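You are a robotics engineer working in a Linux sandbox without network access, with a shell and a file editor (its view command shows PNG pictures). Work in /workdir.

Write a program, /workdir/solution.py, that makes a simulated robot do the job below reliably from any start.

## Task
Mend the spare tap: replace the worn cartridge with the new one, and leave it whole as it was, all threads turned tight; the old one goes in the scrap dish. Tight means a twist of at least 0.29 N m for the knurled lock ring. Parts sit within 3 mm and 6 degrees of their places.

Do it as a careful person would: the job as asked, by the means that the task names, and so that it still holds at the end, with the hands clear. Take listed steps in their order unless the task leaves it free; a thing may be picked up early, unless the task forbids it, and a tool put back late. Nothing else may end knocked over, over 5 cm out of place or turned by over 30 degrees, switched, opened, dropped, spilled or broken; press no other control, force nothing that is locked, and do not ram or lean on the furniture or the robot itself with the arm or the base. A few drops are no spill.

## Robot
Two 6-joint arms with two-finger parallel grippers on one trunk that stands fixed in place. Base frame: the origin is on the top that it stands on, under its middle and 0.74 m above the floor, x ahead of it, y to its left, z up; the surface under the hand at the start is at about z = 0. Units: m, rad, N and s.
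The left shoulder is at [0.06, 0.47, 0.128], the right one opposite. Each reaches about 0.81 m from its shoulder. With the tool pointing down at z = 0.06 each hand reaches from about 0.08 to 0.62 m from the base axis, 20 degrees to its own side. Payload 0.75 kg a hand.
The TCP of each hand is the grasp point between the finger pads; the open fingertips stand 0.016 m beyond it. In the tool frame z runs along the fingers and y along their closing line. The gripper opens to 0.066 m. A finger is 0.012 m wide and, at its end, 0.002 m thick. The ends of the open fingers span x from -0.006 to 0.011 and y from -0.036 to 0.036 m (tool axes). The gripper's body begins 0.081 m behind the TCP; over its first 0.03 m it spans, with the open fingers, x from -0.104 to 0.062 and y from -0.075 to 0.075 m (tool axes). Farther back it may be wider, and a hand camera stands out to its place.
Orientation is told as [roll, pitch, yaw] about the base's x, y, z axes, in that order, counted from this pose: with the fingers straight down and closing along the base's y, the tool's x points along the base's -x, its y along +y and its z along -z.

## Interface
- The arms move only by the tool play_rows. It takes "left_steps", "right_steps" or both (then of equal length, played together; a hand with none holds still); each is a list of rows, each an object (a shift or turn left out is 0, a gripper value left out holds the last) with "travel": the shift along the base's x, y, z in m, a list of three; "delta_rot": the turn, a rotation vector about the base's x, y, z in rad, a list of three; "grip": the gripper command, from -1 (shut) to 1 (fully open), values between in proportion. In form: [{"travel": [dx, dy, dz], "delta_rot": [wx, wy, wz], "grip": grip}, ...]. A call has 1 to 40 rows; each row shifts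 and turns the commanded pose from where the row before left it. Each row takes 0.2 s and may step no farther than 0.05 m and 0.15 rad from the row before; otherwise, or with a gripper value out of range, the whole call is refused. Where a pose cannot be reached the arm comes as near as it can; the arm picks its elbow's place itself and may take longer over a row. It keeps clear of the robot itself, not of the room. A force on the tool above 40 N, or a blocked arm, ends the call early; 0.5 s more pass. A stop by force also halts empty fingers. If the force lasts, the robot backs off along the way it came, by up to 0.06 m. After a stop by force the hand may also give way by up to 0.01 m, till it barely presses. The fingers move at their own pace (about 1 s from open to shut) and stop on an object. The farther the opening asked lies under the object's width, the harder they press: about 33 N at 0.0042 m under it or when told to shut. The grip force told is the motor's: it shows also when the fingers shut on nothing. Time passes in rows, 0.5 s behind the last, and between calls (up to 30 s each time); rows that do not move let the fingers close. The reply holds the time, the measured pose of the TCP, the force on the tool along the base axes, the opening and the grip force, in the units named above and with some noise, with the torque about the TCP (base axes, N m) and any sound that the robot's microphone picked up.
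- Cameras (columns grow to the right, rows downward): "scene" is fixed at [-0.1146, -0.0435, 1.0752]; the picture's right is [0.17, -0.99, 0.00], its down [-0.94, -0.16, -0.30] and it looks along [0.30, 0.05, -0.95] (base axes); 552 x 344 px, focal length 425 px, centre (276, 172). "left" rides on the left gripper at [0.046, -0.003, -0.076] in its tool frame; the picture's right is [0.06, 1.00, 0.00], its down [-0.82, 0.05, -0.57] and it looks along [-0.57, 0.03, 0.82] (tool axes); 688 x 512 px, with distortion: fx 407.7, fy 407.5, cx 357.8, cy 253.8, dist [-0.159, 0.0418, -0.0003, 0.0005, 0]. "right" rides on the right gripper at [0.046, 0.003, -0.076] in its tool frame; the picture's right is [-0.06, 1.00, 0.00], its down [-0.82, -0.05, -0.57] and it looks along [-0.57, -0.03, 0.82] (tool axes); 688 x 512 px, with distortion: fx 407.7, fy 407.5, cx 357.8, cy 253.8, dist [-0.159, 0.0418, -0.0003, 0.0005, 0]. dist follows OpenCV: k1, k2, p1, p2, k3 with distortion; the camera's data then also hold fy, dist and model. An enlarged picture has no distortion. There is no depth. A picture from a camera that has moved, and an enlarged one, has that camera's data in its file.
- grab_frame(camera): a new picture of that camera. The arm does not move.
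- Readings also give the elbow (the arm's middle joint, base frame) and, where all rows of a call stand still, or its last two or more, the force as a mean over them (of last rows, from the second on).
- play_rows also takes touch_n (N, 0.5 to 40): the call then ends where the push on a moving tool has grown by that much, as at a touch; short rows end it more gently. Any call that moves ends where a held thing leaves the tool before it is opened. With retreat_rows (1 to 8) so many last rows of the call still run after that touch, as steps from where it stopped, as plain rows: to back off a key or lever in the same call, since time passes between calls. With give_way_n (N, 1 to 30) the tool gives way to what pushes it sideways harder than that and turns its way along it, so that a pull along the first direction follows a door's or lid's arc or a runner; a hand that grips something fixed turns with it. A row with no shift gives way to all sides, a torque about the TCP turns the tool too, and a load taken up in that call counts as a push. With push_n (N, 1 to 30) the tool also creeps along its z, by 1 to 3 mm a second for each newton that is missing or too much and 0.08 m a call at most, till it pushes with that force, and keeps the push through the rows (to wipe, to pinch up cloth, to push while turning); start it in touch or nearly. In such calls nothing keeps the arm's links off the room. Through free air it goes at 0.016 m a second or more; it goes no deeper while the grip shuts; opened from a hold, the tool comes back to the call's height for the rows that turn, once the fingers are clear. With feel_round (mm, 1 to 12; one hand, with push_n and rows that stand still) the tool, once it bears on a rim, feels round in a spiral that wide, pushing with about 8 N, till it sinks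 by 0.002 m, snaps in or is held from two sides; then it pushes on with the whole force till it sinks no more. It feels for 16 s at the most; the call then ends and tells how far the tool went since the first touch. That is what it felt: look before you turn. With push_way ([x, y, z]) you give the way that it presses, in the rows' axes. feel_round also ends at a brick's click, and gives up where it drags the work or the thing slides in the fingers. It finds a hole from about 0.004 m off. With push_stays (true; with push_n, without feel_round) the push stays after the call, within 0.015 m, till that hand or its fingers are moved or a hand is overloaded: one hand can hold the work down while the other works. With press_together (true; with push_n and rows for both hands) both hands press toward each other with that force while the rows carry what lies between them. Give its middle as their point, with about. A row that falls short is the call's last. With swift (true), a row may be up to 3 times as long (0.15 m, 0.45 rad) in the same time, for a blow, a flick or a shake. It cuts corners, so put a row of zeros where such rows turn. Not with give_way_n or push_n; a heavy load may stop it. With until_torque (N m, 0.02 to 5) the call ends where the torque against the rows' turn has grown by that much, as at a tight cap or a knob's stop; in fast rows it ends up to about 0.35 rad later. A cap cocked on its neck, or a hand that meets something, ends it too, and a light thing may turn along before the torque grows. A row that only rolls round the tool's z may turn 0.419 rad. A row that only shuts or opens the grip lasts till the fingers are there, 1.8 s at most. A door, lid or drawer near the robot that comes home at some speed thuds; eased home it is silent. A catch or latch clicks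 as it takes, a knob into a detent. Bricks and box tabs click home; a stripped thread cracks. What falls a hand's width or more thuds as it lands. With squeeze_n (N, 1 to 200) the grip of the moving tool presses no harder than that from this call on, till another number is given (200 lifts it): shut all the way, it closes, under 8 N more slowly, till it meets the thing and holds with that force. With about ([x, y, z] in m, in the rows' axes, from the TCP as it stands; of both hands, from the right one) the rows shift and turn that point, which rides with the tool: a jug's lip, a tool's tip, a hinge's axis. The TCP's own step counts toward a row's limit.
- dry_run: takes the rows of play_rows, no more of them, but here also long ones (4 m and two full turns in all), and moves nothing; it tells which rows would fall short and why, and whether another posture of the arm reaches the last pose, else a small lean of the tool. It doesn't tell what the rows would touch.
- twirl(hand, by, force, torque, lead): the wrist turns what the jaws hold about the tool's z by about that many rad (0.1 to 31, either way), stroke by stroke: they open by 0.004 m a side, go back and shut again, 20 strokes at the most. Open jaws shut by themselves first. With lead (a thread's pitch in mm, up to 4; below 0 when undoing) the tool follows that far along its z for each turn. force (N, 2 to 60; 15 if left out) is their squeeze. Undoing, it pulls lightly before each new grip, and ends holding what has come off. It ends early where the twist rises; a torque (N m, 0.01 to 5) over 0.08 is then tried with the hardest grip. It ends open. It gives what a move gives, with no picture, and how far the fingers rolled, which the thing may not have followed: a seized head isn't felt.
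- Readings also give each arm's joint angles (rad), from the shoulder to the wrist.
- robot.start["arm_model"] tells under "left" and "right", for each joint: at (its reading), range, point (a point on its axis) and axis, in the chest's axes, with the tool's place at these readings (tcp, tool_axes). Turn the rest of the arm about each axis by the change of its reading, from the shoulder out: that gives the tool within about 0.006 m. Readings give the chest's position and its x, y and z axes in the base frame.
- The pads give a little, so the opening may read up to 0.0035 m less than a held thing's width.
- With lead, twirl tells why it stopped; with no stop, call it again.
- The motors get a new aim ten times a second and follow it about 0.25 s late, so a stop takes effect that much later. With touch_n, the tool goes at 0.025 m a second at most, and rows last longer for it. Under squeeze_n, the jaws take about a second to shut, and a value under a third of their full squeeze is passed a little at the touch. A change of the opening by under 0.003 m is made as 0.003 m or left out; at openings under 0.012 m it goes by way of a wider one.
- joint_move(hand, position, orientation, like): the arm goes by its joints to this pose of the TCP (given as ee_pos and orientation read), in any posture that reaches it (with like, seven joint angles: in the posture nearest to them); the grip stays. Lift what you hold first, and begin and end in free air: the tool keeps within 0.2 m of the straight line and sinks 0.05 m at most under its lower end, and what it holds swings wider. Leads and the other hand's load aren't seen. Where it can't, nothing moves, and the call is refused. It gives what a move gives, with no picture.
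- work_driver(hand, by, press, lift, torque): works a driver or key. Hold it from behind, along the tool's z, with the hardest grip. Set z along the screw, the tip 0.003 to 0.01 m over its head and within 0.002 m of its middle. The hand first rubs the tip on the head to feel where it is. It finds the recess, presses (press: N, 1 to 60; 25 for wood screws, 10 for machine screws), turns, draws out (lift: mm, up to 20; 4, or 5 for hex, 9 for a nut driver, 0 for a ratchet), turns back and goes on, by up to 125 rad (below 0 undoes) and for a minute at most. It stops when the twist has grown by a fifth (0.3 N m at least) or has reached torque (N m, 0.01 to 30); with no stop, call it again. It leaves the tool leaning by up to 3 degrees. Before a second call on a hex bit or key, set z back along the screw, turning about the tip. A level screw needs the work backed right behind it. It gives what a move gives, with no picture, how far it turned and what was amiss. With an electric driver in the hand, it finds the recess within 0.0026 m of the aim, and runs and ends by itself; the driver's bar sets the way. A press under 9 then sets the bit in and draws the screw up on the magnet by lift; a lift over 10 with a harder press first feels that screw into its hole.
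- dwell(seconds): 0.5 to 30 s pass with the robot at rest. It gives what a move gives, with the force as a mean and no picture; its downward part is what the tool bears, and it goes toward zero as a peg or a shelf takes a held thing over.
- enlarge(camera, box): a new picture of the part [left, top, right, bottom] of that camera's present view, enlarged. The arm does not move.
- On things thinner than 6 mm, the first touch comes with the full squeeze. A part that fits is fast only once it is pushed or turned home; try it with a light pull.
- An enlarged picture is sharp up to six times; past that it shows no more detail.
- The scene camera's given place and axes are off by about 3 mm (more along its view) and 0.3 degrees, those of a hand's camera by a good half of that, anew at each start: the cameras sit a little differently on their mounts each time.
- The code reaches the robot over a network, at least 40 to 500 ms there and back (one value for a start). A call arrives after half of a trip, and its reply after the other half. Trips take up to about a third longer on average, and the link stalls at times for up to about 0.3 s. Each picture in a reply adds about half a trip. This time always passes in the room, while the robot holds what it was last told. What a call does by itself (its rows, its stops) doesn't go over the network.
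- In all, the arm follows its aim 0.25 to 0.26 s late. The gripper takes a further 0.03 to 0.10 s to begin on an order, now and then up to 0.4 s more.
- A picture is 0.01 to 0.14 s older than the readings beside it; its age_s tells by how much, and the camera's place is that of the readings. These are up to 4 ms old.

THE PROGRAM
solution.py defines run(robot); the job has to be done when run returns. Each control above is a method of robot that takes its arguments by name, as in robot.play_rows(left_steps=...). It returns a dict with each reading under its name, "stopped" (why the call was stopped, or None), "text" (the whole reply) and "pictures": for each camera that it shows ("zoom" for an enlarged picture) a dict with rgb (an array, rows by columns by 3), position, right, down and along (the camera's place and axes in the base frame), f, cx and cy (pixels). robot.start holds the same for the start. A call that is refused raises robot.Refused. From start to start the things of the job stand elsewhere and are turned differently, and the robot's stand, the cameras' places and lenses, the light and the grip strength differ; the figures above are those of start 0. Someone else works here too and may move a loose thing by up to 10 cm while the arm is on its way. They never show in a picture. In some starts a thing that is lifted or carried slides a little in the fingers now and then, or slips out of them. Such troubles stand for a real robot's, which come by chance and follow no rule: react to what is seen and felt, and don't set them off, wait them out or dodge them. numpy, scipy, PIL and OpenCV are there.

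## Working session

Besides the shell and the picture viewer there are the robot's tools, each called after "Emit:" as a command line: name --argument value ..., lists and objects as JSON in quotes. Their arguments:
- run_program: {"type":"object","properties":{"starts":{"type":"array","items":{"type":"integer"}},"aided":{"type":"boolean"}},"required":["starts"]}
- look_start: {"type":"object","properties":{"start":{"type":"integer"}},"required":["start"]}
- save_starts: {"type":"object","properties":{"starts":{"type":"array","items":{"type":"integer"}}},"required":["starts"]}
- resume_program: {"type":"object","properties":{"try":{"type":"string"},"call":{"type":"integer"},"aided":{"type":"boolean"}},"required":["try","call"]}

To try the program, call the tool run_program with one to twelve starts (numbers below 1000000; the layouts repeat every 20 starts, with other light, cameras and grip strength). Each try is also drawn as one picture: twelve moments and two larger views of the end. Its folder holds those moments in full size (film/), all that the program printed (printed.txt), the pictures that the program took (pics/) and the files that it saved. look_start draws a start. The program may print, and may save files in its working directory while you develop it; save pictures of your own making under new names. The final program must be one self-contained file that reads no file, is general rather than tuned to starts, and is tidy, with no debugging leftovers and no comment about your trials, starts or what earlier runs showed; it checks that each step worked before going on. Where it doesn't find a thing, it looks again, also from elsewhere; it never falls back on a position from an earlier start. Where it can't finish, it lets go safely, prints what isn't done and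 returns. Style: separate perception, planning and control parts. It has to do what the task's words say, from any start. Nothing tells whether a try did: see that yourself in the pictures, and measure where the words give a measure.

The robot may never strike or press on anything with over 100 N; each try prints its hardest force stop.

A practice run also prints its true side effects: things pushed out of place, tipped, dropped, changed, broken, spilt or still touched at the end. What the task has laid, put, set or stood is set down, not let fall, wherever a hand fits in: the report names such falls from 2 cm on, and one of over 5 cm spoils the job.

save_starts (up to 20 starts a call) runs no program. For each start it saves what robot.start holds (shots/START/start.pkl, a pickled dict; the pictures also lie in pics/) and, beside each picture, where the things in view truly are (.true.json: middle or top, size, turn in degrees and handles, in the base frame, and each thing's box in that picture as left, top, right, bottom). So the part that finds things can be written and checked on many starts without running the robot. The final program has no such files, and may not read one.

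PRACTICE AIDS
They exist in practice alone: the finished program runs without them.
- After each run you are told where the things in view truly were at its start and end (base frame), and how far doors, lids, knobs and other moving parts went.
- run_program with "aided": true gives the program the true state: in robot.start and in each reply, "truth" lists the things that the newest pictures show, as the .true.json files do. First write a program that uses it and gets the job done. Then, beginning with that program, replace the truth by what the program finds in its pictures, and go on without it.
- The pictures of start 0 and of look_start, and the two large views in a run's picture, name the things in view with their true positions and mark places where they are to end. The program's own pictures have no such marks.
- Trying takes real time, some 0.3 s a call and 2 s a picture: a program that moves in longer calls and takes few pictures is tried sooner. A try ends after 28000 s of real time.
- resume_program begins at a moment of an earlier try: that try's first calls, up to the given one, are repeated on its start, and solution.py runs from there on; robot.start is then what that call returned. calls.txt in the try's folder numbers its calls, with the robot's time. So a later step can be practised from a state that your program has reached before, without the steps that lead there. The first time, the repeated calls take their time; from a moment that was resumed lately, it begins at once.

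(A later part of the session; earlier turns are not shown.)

Emit:
run_program --starts '[800,801,802,803,804,805,806,807,808,809,810,811]'

```text
start 800: the program ran to its end; ended at 792 s after 332 calls; force stops 0; side effects: none; picture: runs/055_start800/film.png
truly, at the start (base frame, m): new cartridge middle [0.268, -0.155, 0.047], turned -60.0 degrees; cover dome middle [0.223, 0.03, 0.129], turned -90.0 degrees; tap handle middle [0.19, 0.03, 0.168], turned -90.0 degrees; scrap dish inside top [0.168, -0.245, 0.013], turned -90.0 degrees; tap stand middle [0.231, 0.003, 0.065], turned -90.0 degrees; tap leaflet middle [0.444, 0.046, 0.133], turned -87.0 degrees; tap parts board middle [0.208, 0.03, 0.01], turned -90.0 degrees; scrap dish middle [0.168, -0.245, 0.022], turned -90.0 degrees; yellow t-shirt middle [0.369, -0.507, 0.037], its own corners (two of the hem, then the upper outer ends) [[0.373, -0.586, 0.006], [0.365, -0.514, 0.006], [0.467, -0.458, 0.006], [0.292, -0.562, 0.006]], the middle of its top edge [0.392, -0.423, 0.01], 21% lying open; washing basket middle [0.378, -0.51, 0.04], turned 0.0 degrees; filter leaflet middle [0.667, 0.03, 0.133], turned -90.0 degrees
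truly, at the end (base frame, m): cover dome middle [0.222, 0.032, 0.129], turned -90.0 degrees; tap handle middle [0.189, 0.032, 0.168], turned -90.0 degrees; worn cartridge middle [0.168, -0.242, 0.051], turned -90.0 degrees; scrap dish inside top [0.168, -0.245, 0.013], turned -90.0 degrees; scrap dish middle [0.168, -0.245, 0.022], turned -90.0 degrees; yellow t-shirt middle [0.369, -0.507, 0.037], its own corners (two of the hem, then the upper outer ends) [[0.373, -0.586, 0.006], [0.365, -0.514, 0.006], [0.467, -0.458, 0.006], [0.292, -0.562, 0.006]], the middle of its top edge [0.392, -0.423, 0.01], 21% lying open; washing basket middle [0.378, -0.51, 0.04], turned 0.0 degrees; tap stand middle [0.23, 0.004, 0.065], turned -90.0 degrees; tap parts board middle [0.208, 0.031, 0.01], turned -90.0 degrees; tap leaflet middle [0.444, 0.046, 0.133], turned -87.0 degrees
Trying again: the left hand was stopped on its way.
The lock ring is tight: the wrist read 0.55 N m.
The tap is mended and the worn cartridge is in the scrap dish.

start 801: the program ran to its end; ended at 692 s after 314 calls; force stops 0; side effects: none; picture: runs/055_start801/film.png
truly, at the start (base frame, m): new cartridge middle [0.268, -0.155, 0.047], turned -60.0 degrees; cover dome middle [0.223, 0.03, 0.129], turned -90.0 degrees; tap handle middle [0.19, 0.03, 0.168], turned -90.0 degrees; scrap dish inside top [0.255, -0.251, 0.013], turned 4.0 degrees; tap stand middle [0.231, 0.003, 0.065], turned -90.0 degrees; tap leaflet middle [0.439, -0.063, 0.133], turned -91.0 degrees; scrap dish middle [0.255, -0.251, 0.022], turned 4.0 degrees; tap parts board middle [0.208, 0.03, 0.01], turned -90.0 degrees; yellow t-shirt middle [0.369, -0.507, 0.037], its own corners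 (two of the hem, then the upper outer ends) [[0.373, -0.586, 0.006], [0.365, -0.514, 0.006], [0.467, -0.458, 0.006], [0.292, -0.562, 0.006]], the middle of its top edge [0.392, -0.423, 0.01], 21% lying open; filter leaflet middle [0.667, 0.03, 0.133], turned -90.0 degrees; washing basket middle [0.378, -0.51, 0.04], turned 0.0 degrees
truly, at the end (base frame, m): cover dome middle [0.223, 0.03, 0.129], turned -90.0 degrees; tap handle middle [0.189, 0.031, 0.168], turned -91.0 degrees; worn cartridge middle [0.256, -0.249, 0.05], turned -89.0 degrees; scrap dish inside top [0.255, -0.251, 0.013], turned 4.0 degrees; scrap dish middle [0.255, -0.251, 0.022], turned 4.0 degrees; yellow t-shirt middle [0.369, -0.507, 0.037], its own corners (two of the hem, then the upper outer ends) [[0.373, -0.586, 0.006], [0.365, -0.514, 0.006], [0.467, -0.458, 0.006], [0.292, -0.562, 0.006]], the middle of its top edge [0.392, -0.423, 0.01], 21% lying open; washing basket middle [0.378, -0.51, 0.04], turned 0.0 degrees; tap leaflet middle [0.439, -0.063, 0.133], turned -91.0 degrees; tap stand middle [0.23, 0.003, 0.065], turned -90.0 degrees; tap parts board middle [0.208, 0.03, 0.01], turned -90.0 degrees; trap leaflet middle [0.667, 0.462, 0.133], turned -90.0 degrees
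The lock ring is tight: the wrist read 0.52 N m.
Trying again: the heat limit ring is not where it should be.
The tap is mended and the worn cartridge is in the scrap dish.

start 802: the program ran to its end; ended at 692 s after 289 calls; force stops 0; side effects: none; picture: runs/055_start802/film.png
truly, at the start (base frame, m): new cartridge middle [0.268, -0.155, 0.047], turned -60.0 degrees; cover dome middle [0.223, 0.03, 0.129], turned -90.0 degrees; tap handle middle [0.19, 0.03, 0.168], turned -90.0 degrees; scrap dish inside top [0.168, -0.245, 0.013], turned -90.0 degrees; tap leaflet middle [0.439, -0.011, 0.133], turned -93.0 degrees; scrap dish middle [0.168, -0.245, 0.022], turned -90.0 degrees; tap stand middle [0.231, 0.003, 0.065], turned -90.0 degrees; tap parts board middle [0.208, 0.03, 0.01], turned -90.0 degrees; yellow t-shirt middle [0.369, -0.507, 0.037], its own corners (two of the hem, then the upper outer ends) [[0.373, -0.586, 0.006], [0.365, -0.514, 0.006], [0.467, -0.458, 0.006], [0.292, -0.562, 0.006]], the middle of its top edge [0.392, -0.423, 0.01], 21% lying open; trap leaflet middle [0.667, 0.462, 0.133], turned -90.0 degrees; washing basket middle [0.378, -0.51, 0.04], turned 0.0 degrees
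truly, at the end (base frame, m): cover dome middle [0.223, 0.03, 0.129], turned -90.0 degrees; tap handle middle [0.19, 0.03, 0.168], turned -90.0 degrees; worn cartridge middle [0.167, -0.244, 0.051], turned -90.0 degrees; scrap dish inside top [0.168, -0.245, 0.013], turned -90.0 degrees; scrap dish middle [0.168, -0.245, 0.022], turned -90.0 degrees; yellow t-shirt middle [0.369, -0.507, 0.037], its own corners (two of the hem, then the upper outer ends) [[0.373, -0.586, 0.006], [0.365, -0.514, 0.006], [0.467, -0.458, 0.006], [0.292, -0.562, 0.006]], the middle of its top edge [0.392, -0.423, 0.01], 21% lying open; washing basket middle [0.378, -0.51, 0.04], turned 0.0 degrees; tap stand middle [0.231, 0.003, 0.065], turned -90.0 degrees; tap leaflet middle [0.439, -0.011, 0.133], turned -93.0 degrees; tap parts board middle [0.208, 0.03, 0.01], turned -90.0 degrees; trap leaflet middle [0.667, 0.462, 0.133], turned -90.0 degrees
The lock ring is tight: the wrist read 0.62 N m.
The tap is mended and the worn cartridge is in the scrap dish.

start 803: the program ran to its end; ended at 685 s after 291 calls; force stops 0; side effects: none; picture: runs/055_start803/film.png
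truly, at the start (base frame, m): new cartridge middle [0.268, -0.155, 0.047], turned -60.0 degrees; cover dome middle [0.223, 0.03, 0.129], turned -90.0 degrees; tap handle middle [0.19, 0.03, 0.168], turned -90.0 degrees; scrap dish inside top [0.168, -0.245, 0.013], turned -90.0 degrees; scrap dish middle [0.168, -0.245, 0.022], turned -90.0 degrees; tap stand middle [0.231, 0.003, 0.065], turned -90.0 degrees; tap parts board middle [0.208, 0.03, 0.01], turned -90.0 degrees; tap leaflet middle [0.439, 0.115, 0.133], turned -93.0 degrees; yellow t-shirt middle [0.369, -0.507, 0.037], its own corners (two of the hem, then the upper outer ends) [[0.373, -0.586, 0.006], [0.365, -0.514, 0.006], [0.467, -0.458, 0.006], [0.292, -0.562, 0.006]], the middle of its top edge [0.392, -0.423, 0.01], 21% lying open; trap leaflet middle [0.667, 0.462, 0.133], turned -90.0 degrees; washing basket middle [0.378, -0.51, 0.04], turned 0.0 degrees
truly, at the end (base frame, m): cover dome middle [0.224, 0.029, 0.129], turned -90.0 degrees; tap handle middle [0.19, 0.03, 0.168], turned -91.0 degrees; worn cartridge middle [0.169, -0.245, 0.051], turned -89.0 degrees; scrap dish inside top [0.168, -0.245, 0.013], turned -90.0 degrees; scrap dish middle [0.168, -0.245, 0.022], turned -90.0 degrees; yellow t-shirt middle [0.369, -0.507, 0.037], its own corners (two of the hem, then the upper outer ends) [[0.373, -0.586, 0.006], [0.365, -0.514, 0.006], [0.467, -0.458, 0.006], [0.292, -0.562, 0.006]], the middle of its top edge [0.392, -0.423, 0.01], 21% lying open; washing basket middle [0.378, -0.51, 0.04], turned 0.0 degrees; tap leaflet middle [0.439, 0.115, 0.133], turned -93.0 degrees; tap stand middle [0.231, 0.002, 0.065], turned -90.0 degrees; tap parts board middle [0.208, 0.03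, 0.01], turned -90.0 degrees; trap leaflet middle [0.667, 0.462, 0.133], turned -90.0 degrees
The lock ring is tight: the wrist read 0.64 N m.
The tap is mended and the worn cartridge is in the scrap dish.

start 804: the program ran to its end; ended at 708 s after 306 calls; force stops 0; side effects: none; picture: runs/055_start804/film.png
truly, at the start (base frame, m): new cartridge middle [0.268, -0.155, 0.047], turned -60.0 degrees; cover dome middle [0.223, 0.03, 0.129], turned -90.0 degrees; tap handle middle [0.19, 0.03, 0.168], turned -90.0 degrees; scrap dish inside top [0.168, -0.245, 0.013], turned -90.0 degrees; tap stand middle [0.231, 0.003, 0.065], turned -90.0 degrees; tap leaflet middle [0.435, -0.03, 0.133], turned -93.0 degrees; tap parts board middle [0.208, 0.03, 0.01], turned -90.0 degrees; scrap dish middle [0.168, -0.245, 0.022], turned -90.0 degrees; yellow t-shirt middle [0.369, -0.507, 0.037], its own corners (two of the hem, then the upper outer ends) [[0.373, -0.586, 0.006], [0.365, -0.514, 0.006], [0.467, -0.458, 0.006], [0.292, -0.562, 0.006]], the middle of its top edge [0.392, -0.423, 0.01], 21% lying open; filter leaflet middle [0.667, 0.03, 0.133], turned -90.0 degrees; washing basket middle [0.378, -0.51, 0.04], turned 0.0 degrees
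truly, at the end (base frame, m): cover dome middle [0.223, 0.03, 0.129], turned -90.0 degrees; tap handle middle [0.189, 0.03, 0.168], turned -90.0 degrees; worn cartridge middle [0.168, -0.247, 0.051], turned -90.0 degrees; scrap dish inside top [0.168, -0.245, 0.013], turned -90.0 degrees; scrap dish middle [0.168, -0.245, 0.022], turned -90.0 degrees; yellow t-shirt middle [0.369, -0.507, 0.037], its own corners (two of the hem, then the upper outer ends) [[0.373, -0.586, 0.006], [0.365, -0.514, 0.006], [0.467, -0.458, 0.006], [0.292, -0.562, 0.006]], the middle of its top edge [0.392, -0.423, 0.01], 21% lying open; washing basket middle [0.378, -0.51, 0.04], turned 0.0 degrees; tap leaflet middle [0.435, -0.03, 0.133], turned -93.0 degrees; tap stand middle [0.23, 0.003, 0.065], turned -90.0 degrees; tap parts board middle [0.208, 0.03, 0.01], turned -90.0 degrees; trap leaflet middle [0.667, 0.462, 0.133], turned -90.0 degrees
The lock ring is tight: the wrist read 0.54 N m.
The tap is mended and the worn cartridge is in the scrap dish.

start 805: the program ran to its end; ended at 785 s after 293 calls; force stops 0; side effects: none; picture: runs/055_start805/film.png
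truly, at the start (base frame, m): new cartridge middle [0.268, -0.155, 0.047], turned -60.0 degrees; cover dome middle [0.223, 0.03, 0.129], turned -90.0 degrees; tap handle middle [0.19, 0.03, 0.168], turned -90.0 degrees; scrap dish inside top [0.168, -0.245, 0.013], turned -90.0 degrees; tap leaflet middle [0.444, -0.04, 0.133], turned -86.0 degrees; scrap dish middle [0.168, -0.245, 0.022], turned -90.0 degrees; tap stand middle [0.231, 0.003, 0.065], turned -90.0 degrees; trap leaflet middle [0.667, 0.462, 0.133], turned -90.0 degrees; tap parts board middle [0.208, 0.03, 0.01], turned -90.0 degrees; yellow t-shirt middle [0.369, -0.507, 0.037], its own corners (two of the hem, then the upper outer ends) [[0.373, -0.586, 0.006], [0.365, -0.514, 0.006], [0.467, -0.458, 0.006], [0.292, -0.562, 0.006]], the middle of its top edge [0.392, -0.423, 0.01], 21% lying open; washing basket middle [0.378, -0.51, 0.04], turned 0.0 degrees
truly, at the end (base frame, m): cover dome middle [0.224, 0.029, 0.129], turned -89.0 degrees; tap handle middle [0.19, 0.029, 0.168], turned -90.0 degrees; worn cartridge middle [0.169, -0.245, 0.051], turned -90.0 degrees; scrap dish inside top [0.168, -0.245, 0.013], turned -90.0 degrees; scrap dish middle [0.168, -0.245, 0.022], turned -90.0 degrees; yellow t-shirt middle [0.369, -0.507, 0.037], its own corners (two of the hem, then the upper outer ends) [[0.373, -0.586, 0.006], [0.365, -0.514, 0.006], [0.467, -0.458, 0.006], [0.292, -0.562, 0.006]], the middle of its top edge [0.392, -0.423, 0.01], 21% lying open; washing basket middle [0.378, -0.51, 0.04], turned 0.0 degrees; tap leaflet middle [0.444, -0.04, 0.133], turned -86.0 degrees; tap stand middle [0.231, 0.002, 0.065], turned -90.0 degrees; tap parts board middle [0.208, 0.03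, 0.01], turned -90.0 degrees; trap leaflet middle [0.667, 0.462, 0.133], turned -90.0 degrees
The lock ring is tight: the wrist read 0.50 N m.
The tap is mended and the worn cartridge is in the scrap dish.

start 806: the program ran to its end; ended at 683 s after 287 calls; force stops 0; side effects: none; picture: runs/055_start806/film.png
truly, at the start (base frame, m): new cartridge middle [0.268, -0.155, 0.047], turned -60.0 degrees; cover dome middle [0.223, 0.03, 0.129], turned -90.0 degrees; tap handle middle [0.19, 0.03, 0.168], turned -90.0 degrees; scrap dish inside top [0.238, -0.248, 0.013], turned -8.0 degrees; scrap dish middle [0.238, -0.248, 0.022], turned -8.0 degrees; tap stand middle [0.231, 0.003, 0.065], turned -90.0 degrees; tap leaflet middle [0.437, 0.048, 0.133], turned -94.0 degrees; tap parts board middle [0.208, 0.03, 0.01], turned -90.0 degrees; yellow t-shirt middle [0.369, -0.507, 0.037], its own corners (two of the hem, then the upper outer ends) [[0.373, -0.586, 0.006], [0.365, -0.514, 0.006], [0.467, -0.458, 0.006], [0.292, -0.562, 0.006]], the middle of its top edge [0.392, -0.423, 0.01], 21% lying open; washing basket middle [0.378, -0.51, 0.04], turned 0.0 degrees; trap leaflet middle [0.667, 0.462, 0.133], turned -90.0 degrees
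truly, at the end (base frame, m): cover dome middle [0.223, 0.03, 0.129], turned -90.0 degrees; tap handle middle [0.19, 0.031, 0.168], turned -90.0 degrees; worn cartridge middle [0.239, -0.245, 0.05], turned -90.0 degrees; scrap dish inside top [0.238, -0.248, 0.013], turned -8.0 degrees; scrap dish middle [0.238, -0.248, 0.022], turned -8.0 degrees; yellow t-shirt middle [0.369, -0.507, 0.037], its own corners (two of the hem, then the upper outer ends) [[0.373, -0.586, 0.006], [0.365, -0.514, 0.006], [0.467, -0.458, 0.006], [0.292, -0.562, 0.006]], the middle of its top edge [0.392, -0.423, 0.01], 21% lying open; washing basket middle [0.378, -0.51, 0.04], turned 0.0 degrees; tap stand middle [0.231, 0.003, 0.065], turned -90.0 degrees; tap parts board middle [0.208, 0.03, 0.01], turned -90.0 degrees; tap leaflet middle [0.437, 0.048, 0.133], turned -94.0 degrees; trap leaflet middle [0.667, 0.462, 0.133], turned -90.0 degrees
The lock ring is tight: the wrist read 0.63 N m.
The tap is mended and the worn cartridge is in the scrap dish.

start 807: the program ran to its end; ended at 651 s after 290 calls; force stops 0; side effects: none; picture: runs/055_start807/film.png
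truly, at the start (base frame, m): new cartridge middle [0.268, -0.155, 0.047], turned -60.0 degrees; cover dome middle [0.223, 0.03, 0.129], turned -90.0 degrees; tap handle middle [0.19, 0.03, 0.168], turned -90.0 degrees; scrap dish inside top [0.168, -0.245, 0.013], turned -90.0 degrees; tap stand middle [0.231, 0.003, 0.065], turned -90.0 degrees; tap leaflet middle [0.424, -0.015, 0.133], turned -90.0 degrees; tap parts board middle [0.208, 0.03, 0.01], turned -90.0 degrees; scrap dish middle [0.168, -0.245, 0.022], turned -90.0 degrees; yellow t-shirt middle [0.369, -0.507, 0.037], its own corners (two of the hem, then the upper outer ends) [[0.373, -0.586, 0.006], [0.365, -0.514, 0.006], [0.467, -0.458, 0.006], [0.292, -0.562, 0.006]], the middle of its top edge [0.392, -0.423, 0.01], 21% lying open; washing basket middle [0.378, -0.51, 0.04], turned 0.0 degrees; filter leaflet middle [0.667, 0.03, 0.133], turned -90.0 degrees
truly, at the end (base frame, m): cover dome middle [0.223, 0.03, 0.129], turned -90.0 degrees; tap handle middle [0.19, 0.029, 0.168], turned -90.0 degrees; worn cartridge middle [0.168, -0.244, 0.051], turned -90.0 degrees; scrap dish inside top [0.168, -0.245, 0.013], turned -90.0 degrees; scrap dish middle [0.168, -0.245, 0.022], turned -90.0 degrees; yellow t-shirt middle [0.369, -0.507, 0.037], its own corners (two of the hem, then the upper outer ends) [[0.373, -0.586, 0.006], [0.365, -0.514, 0.006], [0.467, -0.458, 0.006], [0.292, -0.562, 0.006]], the middle of its top edge [0.392, -0.423, 0.01], 21% lying open; washing basket middle [0.378, -0.51, 0.04], turned 0.0 degrees; tap leaflet middle [0.424, -0.015, 0.133], turned -90.0 degrees; tap stand middle [0.231, 0.002, 0.065], turned -90.0 degrees; tap parts board middle [0.208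, 0.03, 0.01], turned -90.0 degrees; trap leaflet middle [0.667, 0.462, 0.133], turned -90.0 degrees
The lock ring is tight: the wrist read 0.68 N m.
The tap is mended and the worn cartridge is in the scrap dish.

start 808: the program ran to its end; ended at 714 s after 286 calls; force stops 0; side effects: none; picture: runs/055_start808/film.png
truly, at the start (base frame, m): new cartridge middle [0.268, -0.155, 0.047], turned -60.0 degrees; cover dome middle [0.223, 0.03, 0.129], turned -90.0 degrees; tap handle middle [0.19, 0.03, 0.168], turned -90.0 degrees; scrap dish inside top [0.168, -0.245, 0.013], turned -90.0 degrees; tap stand middle [0.231, 0.003, 0.065], turned -90.0 degrees; tap leaflet middle [0.45, -0.019, 0.133], turned -88.0 degrees; tap parts board middle [0.208, 0.03, 0.01], turned -90.0 degrees; scrap dish middle [0.168, -0.245, 0.022], turned -90.0 degrees; yellow t-shirt middle [0.369, -0.507, 0.037], its own corners (two of the hem, then the upper outer ends) [[0.373, -0.586, 0.006], [0.365, -0.514, 0.006], [0.467, -0.458, 0.006], [0.292, -0.562, 0.006]], the middle of its top edge [0.392, -0.423, 0.01], 21% lying open; washing basket middle [0.378, -0.51, 0.04], turned 0.0 degrees; filter leaflet middle [0.667, 0.03, 0.133], turned -90.0 degrees
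truly, at the end (base frame, m): cover dome middle [0.223, 0.03, 0.129], turned -90.0 degrees; tap handle middle [0.189, 0.03, 0.168], turned -90.0 degrees; worn cartridge middle [0.169, -0.241, 0.051], turned -89.0 degrees; scrap dish inside top [0.168, -0.245, 0.013], turned -90.0 degrees; scrap dish middle [0.168, -0.245, 0.022], turned -90.0 degrees; yellow t-shirt middle [0.369, -0.507, 0.037], its own corners (two of the hem, then the upper outer ends) [[0.373, -0.586, 0.006], [0.365, -0.514, 0.006], [0.467, -0.458, 0.006], [0.292, -0.562, 0.006]], the middle of its top edge [0.392, -0.423, 0.01], 21% lying open; washing basket middle [0.378, -0.51, 0.04], turned 0.0 degrees; tap stand middle [0.23, 0.003, 0.065], turned -90.0 degrees; tap leaflet middle [0.45, -0.019, 0.133], turned -88.0 degrees; tap parts board middle [0.208, 0.03, 0.01], turned -90.0 degrees; trap leaflet middle [0.667, 0.462, 0.133], turned -90.0 degrees
The lock ring is tight: the wrist read 0.57 N m.
The tap is mended and the worn cartridge is in the scrap dish.

start 809: the program ran to its end; ended at 645 s after 283 calls; force stops 0; side effects: none; picture: runs/055_start809/film.png
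truly, at the start (base frame, m): new cartridge middle [0.268, -0.155, 0.047], turned -60.0 degrees; cover dome middle [0.223, 0.03, 0.129], turned -90.0 degrees; tap handle middle [0.19, 0.03, 0.168], turned -90.0 degrees; scrap dish inside top [0.168, -0.245, 0.013], turned -90.0 degrees; scrap dish middle [0.168, -0.245, 0.022], turned -90.0 degrees; tap leaflet middle [0.444, -0.007, 0.133], turned -93.0 degrees; tap stand middle [0.231, 0.003, 0.065], turned -90.0 degrees; trap leaflet middle [0.667, 0.462, 0.133], turned -90.0 degrees; tap parts board middle [0.208, 0.03, 0.01], turned -90.0 degrees; yellow t-shirt middle [0.369, -0.507, 0.037], its own corners (two of the hem, then the upper outer ends) [[0.373, -0.586, 0.006], [0.365, -0.514, 0.006], [0.467, -0.458, 0.006], [0.292, -0.562, 0.006]], the middle of its top edge [0.392, -0.423, 0.01], 21% lying open; washing basket middle [0.378, -0.51, 0.04], turned 0.0 degrees
truly, at the end (base frame, m): cover dome middle [0.224, 0.029, 0.129], turned -90.0 degrees; tap handle middle [0.19, 0.029, 0.168], turned -90.0 degrees; worn cartridge middle [0.17, -0.245, 0.051], turned -90.0 degrees; scrap dish inside top [0.168, -0.245, 0.013], turned -90.0 degrees; scrap dish middle [0.168, -0.245, 0.022], turned -90.0 degrees; yellow t-shirt middle [0.369, -0.507, 0.037], its own corners (two of the hem, then the upper outer ends) [[0.373, -0.586, 0.006], [0.365, -0.514, 0.006], [0.467, -0.458, 0.006], [0.292, -0.562, 0.006]], the middle of its top edge [0.392, -0.423, 0.01], 21% lying open; washing basket middle [0.378, -0.51, 0.04], turned 0.0 degrees; tap stand middle [0.231, 0.002, 0.065], turned -90.0 degrees; tap leaflet middle [0.444, -0.007, 0.133], turned -93.0 degrees; tap parts board middle [0.208,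 0.03, 0.01], turned -90.0 degrees; trap leaflet middle [0.667, 0.462, 0.133], turned -90.0 degrees
The lock ring is tight: the wrist read 0.66 N m.
The tap is mended and the worn cartridge is in the scrap dish.

start 810: the program ran to its end; ended at 704 s after 305 calls; force stops 0; side effects: none; picture: runs/055_start810/film.png
truly, at the start (base frame, m): new cartridge middle [0.268, -0.155, 0.047], turned -60.0 degrees; cover dome middle [0.223, 0.03, 0.129], turned -90.0 degrees; tap handle middle [0.19, 0.03, 0.168], turned -90.0 degrees; scrap dish inside top [0.168, -0.245, 0.013], turned -90.0 degrees; tap stand middle [0.231, 0.003, 0.065], turned -90.0 degrees; tap leaflet middle [0.458, 0.07, 0.133], turned -90.0 degrees; tap parts board middle [0.208, 0.03, 0.01], turned -90.0 degrees; scrap dish middle [0.168, -0.245, 0.022], turned -90.0 degrees; yellow t-shirt middle [0.369, -0.507, 0.037], its own corners (two of the hem, then the upper outer ends) [[0.373, -0.586, 0.006], [0.365, -0.514, 0.006], [0.467, -0.458, 0.006], [0.292, -0.562, 0.006]], the middle of its top edge [0.392, -0.423, 0.01], 21% lying open; washing basket middle [0.378, -0.51, 0.04], turned 0.0 degrees; filter leaflet middle [0.667, 0.03, 0.133], turned -90.0 degrees
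truly, at the end (base frame, m): cover dome middle [0.223, 0.03, 0.129], turned -90.0 degrees; tap handle middle [0.19, 0.031, 0.168], turned -92.0 degrees; worn cartridge middle [0.168, -0.241, 0.051], turned -89.0 degrees; scrap dish inside top [0.168, -0.245, 0.013], turned -90.0 degrees; scrap dish middle [0.168, -0.245, 0.022], turned -90.0 degrees; yellow t-shirt middle [0.369, -0.507, 0.037], its own corners (two of the hem, then the upper outer ends) [[0.373, -0.586, 0.006], [0.365, -0.514, 0.006], [0.467, -0.458, 0.006], [0.292, -0.562, 0.006]], the middle of its top edge [0.392, -0.423, 0.01], 21% lying open; washing basket middle [0.378, -0.51, 0.04], turned 0.0 degrees; tap stand middle [0.23, 0.003, 0.065], turned -90.0 degrees; tap leaflet middle [0.458, 0.07, 0.133], turned -90.0 degrees; tap parts board middle [0.208, 0.03, 0.01], turned -90.0 degrees
The lock ring is tight: the wrist read 0.51 N m.
The tap is mended and the worn cartridge is in the scrap dish.

start 811: the program ran to its end; ended at 701 s after 311 calls; force stops 0; side effects: none; picture: runs/055_start811/film.png
truly, at the start (base frame, m): new cartridge middle [0.218, -0.205, 0.047], turned -60.0 degrees; cover dome middle [0.173, -0.02, 0.129], turned -90.0 degrees; tap handle middle [0.14, -0.02, 0.168], turned -90.0 degrees; scrap dish inside top [0.118, -0.295, 0.013], turned -90.0 degrees; yellow t-shirt middle [0.319, -0.557, 0.037], its own corners (two of the hem, then the upper outer ends) [[0.323, -0.636, 0.006], [0.315, -0.564, 0.006], [0.417, -0.508, 0.006], [0.242, -0.612, 0.006]], the middle of its top edge [0.342, -0.473, 0.01], 21% lying open; washing basket middle [0.328, -0.56, 0.04], turned 0.0 degrees; trap leaflet middle [0.617, 0.412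, 0.133], turned -90.0 degrees; scrap dish middle [0.118, -0.295, 0.022], turned -90.0 degrees; tap leaflet middle [0.391, -0.049, 0.133], turned -85.0 degrees
truly, at the end (base frame, m): cover dome middle [0.174, -0.022, 0.129], turned -90.0 degrees; tap handle middle [0.14, -0.022, 0.168], turned -91.0 degrees; worn cartridge middle [0.118, -0.295, 0.051], turned -90.0 degrees; scrap dish inside top [0.118, -0.295, 0.013], turned -90.0 degrees; scrap dish middle [0.118, -0.295, 0.022], turned -90.0 degrees; yellow t-shirt middle [0.319, -0.557, 0.037], its own corners (two of the hem, then the upper outer ends) [[0.323, -0.636, 0.006], [0.315, -0.564, 0.006], [0.417, -0.508, 0.006], [0.242, -0.612, 0.006]], the middle of its top edge [0.342, -0.473, 0.01], 21% lying open; washing basket middle [0.328, -0.56, 0.04], turned 0.0 degrees; tap stand middle [0.181, -0.049, 0.065], turned -90.0 degrees; tap leaflet middle [0.391, -0.049, 0.133], turned -85.0 degrees; tap parts board middle [0.158, -0.021, 0.01], turned -90.0 degrees; trap leaflet middle [0.617, 0.412, 0.133], turned -90.0 degrees
The lock ring is tight: the wrist read 0.53 N m.
The tap is mended and the worn cartridge is in the scrap dish.
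```

```bash
cd /workdir && cp solution.py final_v2.py && cp -r src src_v9 && cat dev/inner.py | head -60; OMP_NUM_THREADS=1 python3 dev/inner.py 055; cat runs/055_start800/printed.txt; cat runs/055_start801/printed.txt; grep -n -i "stop\|thud\|left the" runs/055_start80[01]/calls.txt | head -20
```

```text
exec(open('/workdir/dev/lib.py').read())
# contact sheet of the left pictures of one run, or of the inner parts for many
if sys.argv[1]=='all':
    ims=[]
    for f in sorted(glob.glob(f'/workdir/runs/{sys.argv[2]}/pics/*.png'))[3:]:
        im=cv2.resize(cv2.imread(f),(258,192),interpolation=cv2.INTER_AREA); cv2.putText(im,os.path.basename(f)[:5],(2,14),0,0.5,(0,255,255)); ims.append(im)
    a,b=map(int,sys.argv[3:5]) if len(sys.argv)>3 else (0,99)
    print(len(ims)); sheet(ims[a:b],6)
else:
    ims=[]
    for d in sorted(glob.glob(f'/workdir/runs/{sys.argv[1]}*')):
        best=None
        for f in sorted(glob.glob(d+'/pics/*left.png')):
            p=loadpic(f); w=(slice(60,200),slice(280,440)); red=(p.colour('red')[w]>1.5).sum(); blue=(p.colour('blue')[w]>1).sum(); yel=(p.colour('yellow')[w]>1).sum()
            if red>700 and blue>150 and yel>2000: best=f
        if best is None: print('none',d); continue
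        im=cv2.imread(best)[20:260,240:480].copy(); cv2.putText(im,d[-8:]+' '+os.path.basename(best)[:3],(2,14),0,0.5,(0,255,255)); ims.append(im)
    sheet(ims,5,f='/workdir/pics/z2.png')
Trying again: the left hand was stopped on its way.
The lock ring is tight: the wrist read 0.55 N m.
The tap is mended and the worn cartridge is in the scrap dish.
The lock ring is tight: the wrist read 0.52 N m.
Trying again: the heat limit ring is not where it should be.
The tap is mended and the worn cartridge is in the scrap dish.
```

View /workdir/pics/z2.png

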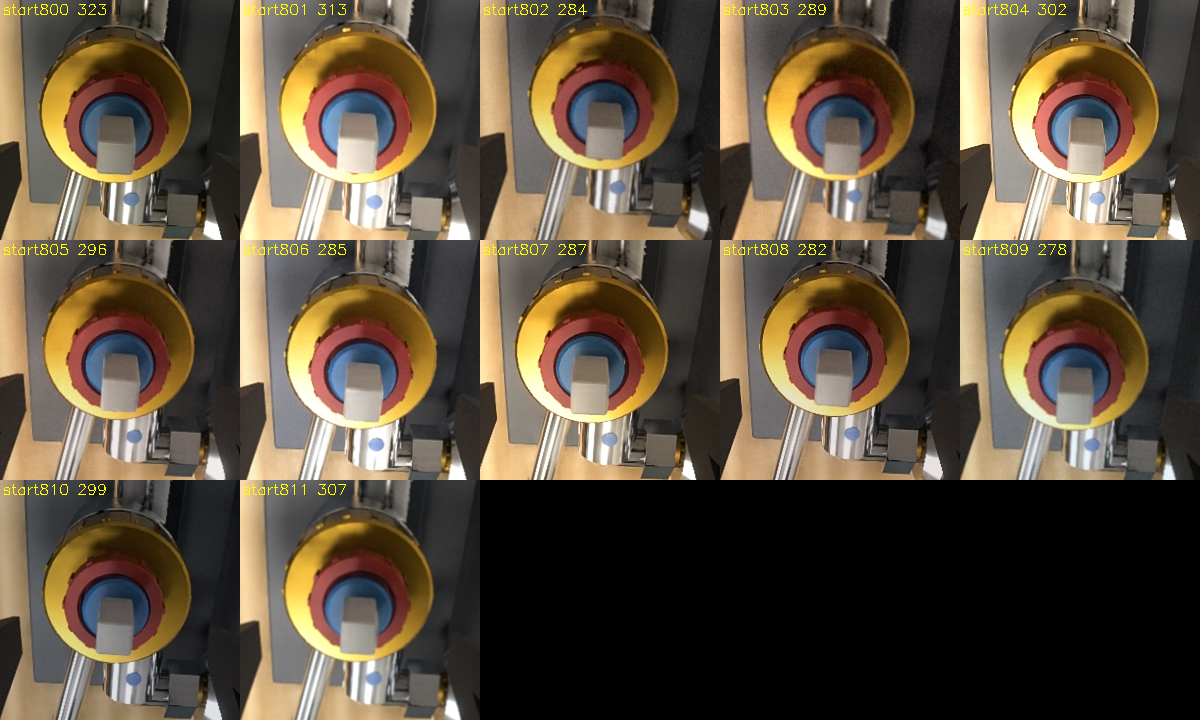

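```bash
cd /workdir && ls runs/055_start800; head -5 runs/055_start800/calls.txt | cut -c1-300; wc -l runs/055_start800/calls.txt; ls runs/055_start800/pics | wc -l; ls runs/055_start801/pics | wc -l;  ls runs/055_start809/pics | wc -l
```

```text
calls.txt
film
film.png
pics
printed.txt
solution.py
1 4.2 s joint_move
2 6.3 s joint_move
3 8.8 s play_rows
4 8.9 s grab_frame
5 13.7 s play_rows
332 runs/055_start800/calls.txt
96
98
92
```

```bash
cd /workdir && OMP_NUM_THREADS=1 python3 dev/inner.py all 055_start800 0 48 && cp pics/z1.png pics/z800a.png && OMP_NUM_THREADS=1 python3 dev/inner.py all 055_start800 48 99 && cp pics/z1.png pics/z800b.png && OMP_NUM_THREADS=1 python3 dev/inner.py all 055_start801 60 96 && cp pics/z1.png pics/z801.png
```

```text
45
45Traceback (most recent call last):
  File "/workdir/dev/inner.py", line 8, in <module>
    print(len(ims)); sheet(ims[a:b],6)
                     ~~~~~^^^^^^^^^^^^
  File "<string>", line 12, in sheet
ValueError: max() iterable argument is empty
```

View /workdir/pics/z800a.png

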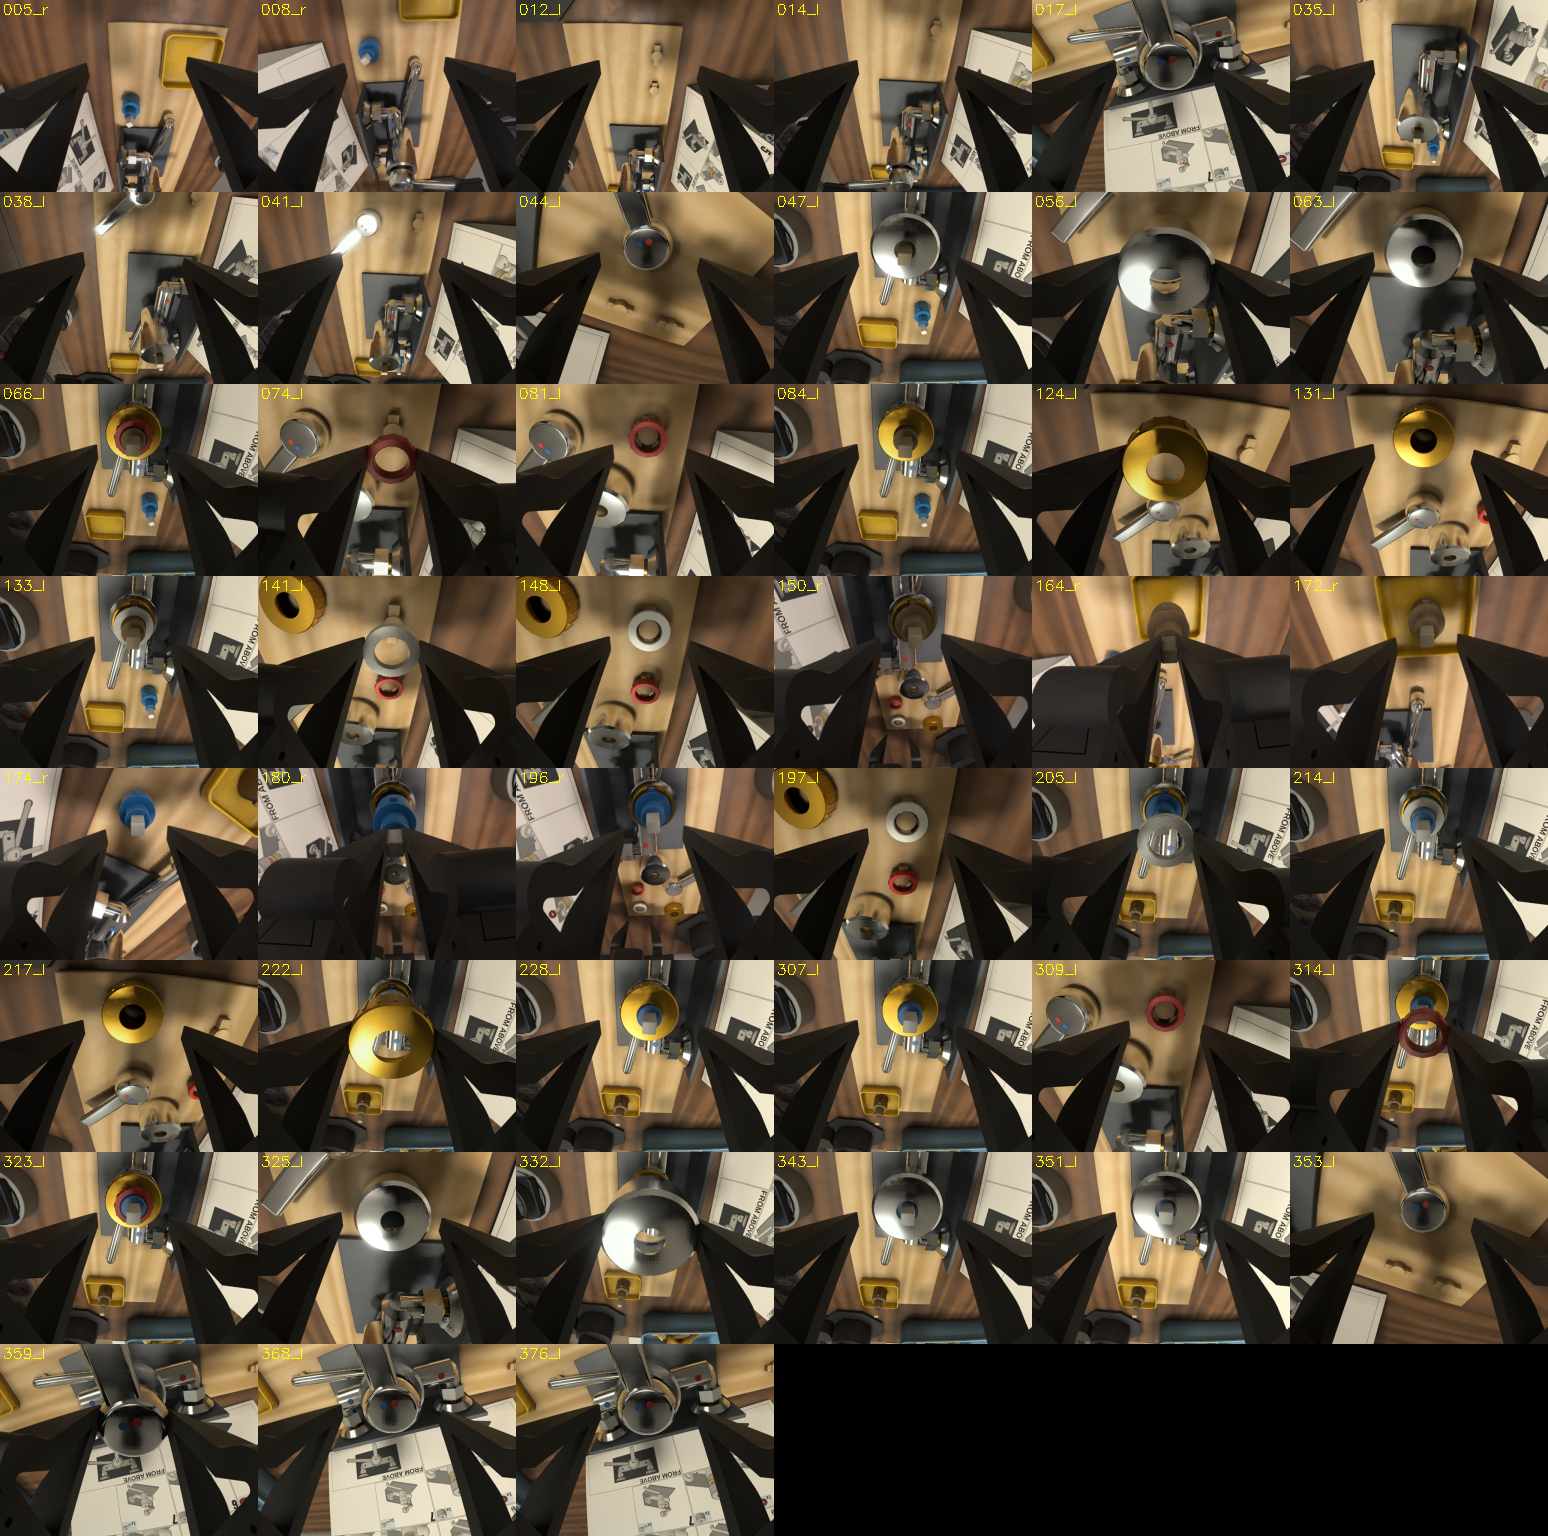

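View /workdir/pics/z800b.png

```text
The path /workdir/pics/z800b.png does not exist. Please provide a valid path.
```

View /workdir/pics/z801.png

```text
The path /workdir/pics/z801.png does not exist. Please provide a valid path.
```

```bash
cd /workdir && OMP_NUM_THREADS=1 python3 dev/inner.py all 055_start801 24 48 && cp pics/z1.png pics/z801.png; sed -n 12,42p runs/055_start800/calls.txt | tr '\n' ';'
```

```text
46
12 29.5 s play_rows;13 29.7 s grab_frame;14 31.8 s play_rows;15 33.5 s play_rows;16 36.1 s play_rows;17 37.7 s play_rows;18 39.4 s play_rows;19 41.4 s play_rows;20 43.2 s play_rows;21 45.7 s play_rows;22 48.8 s play_rows;23 53.1 s play_rows;24 53.9 s joint_move;25 59.2 s play_rows;26 59.4 s grab_frame;27 72.1 s play_rows;28 72.2 s grab_frame;29 87.3 s play_rows;30 87.5 s grab_frame;31 115.8 s play_rows;32 116.1 s grab_frame;33 122.3 s play_rows;34 122.4 s grab_frame;35 124.3 s play_rows;36 127.4 s play_rows;37 129.2 s play_rows;38 131.0 s play_rows;39 134.3 s play_rows;40 139.0 s play_rows;41 139.1 s grab_frame;42 142.5 s play_rows;
```

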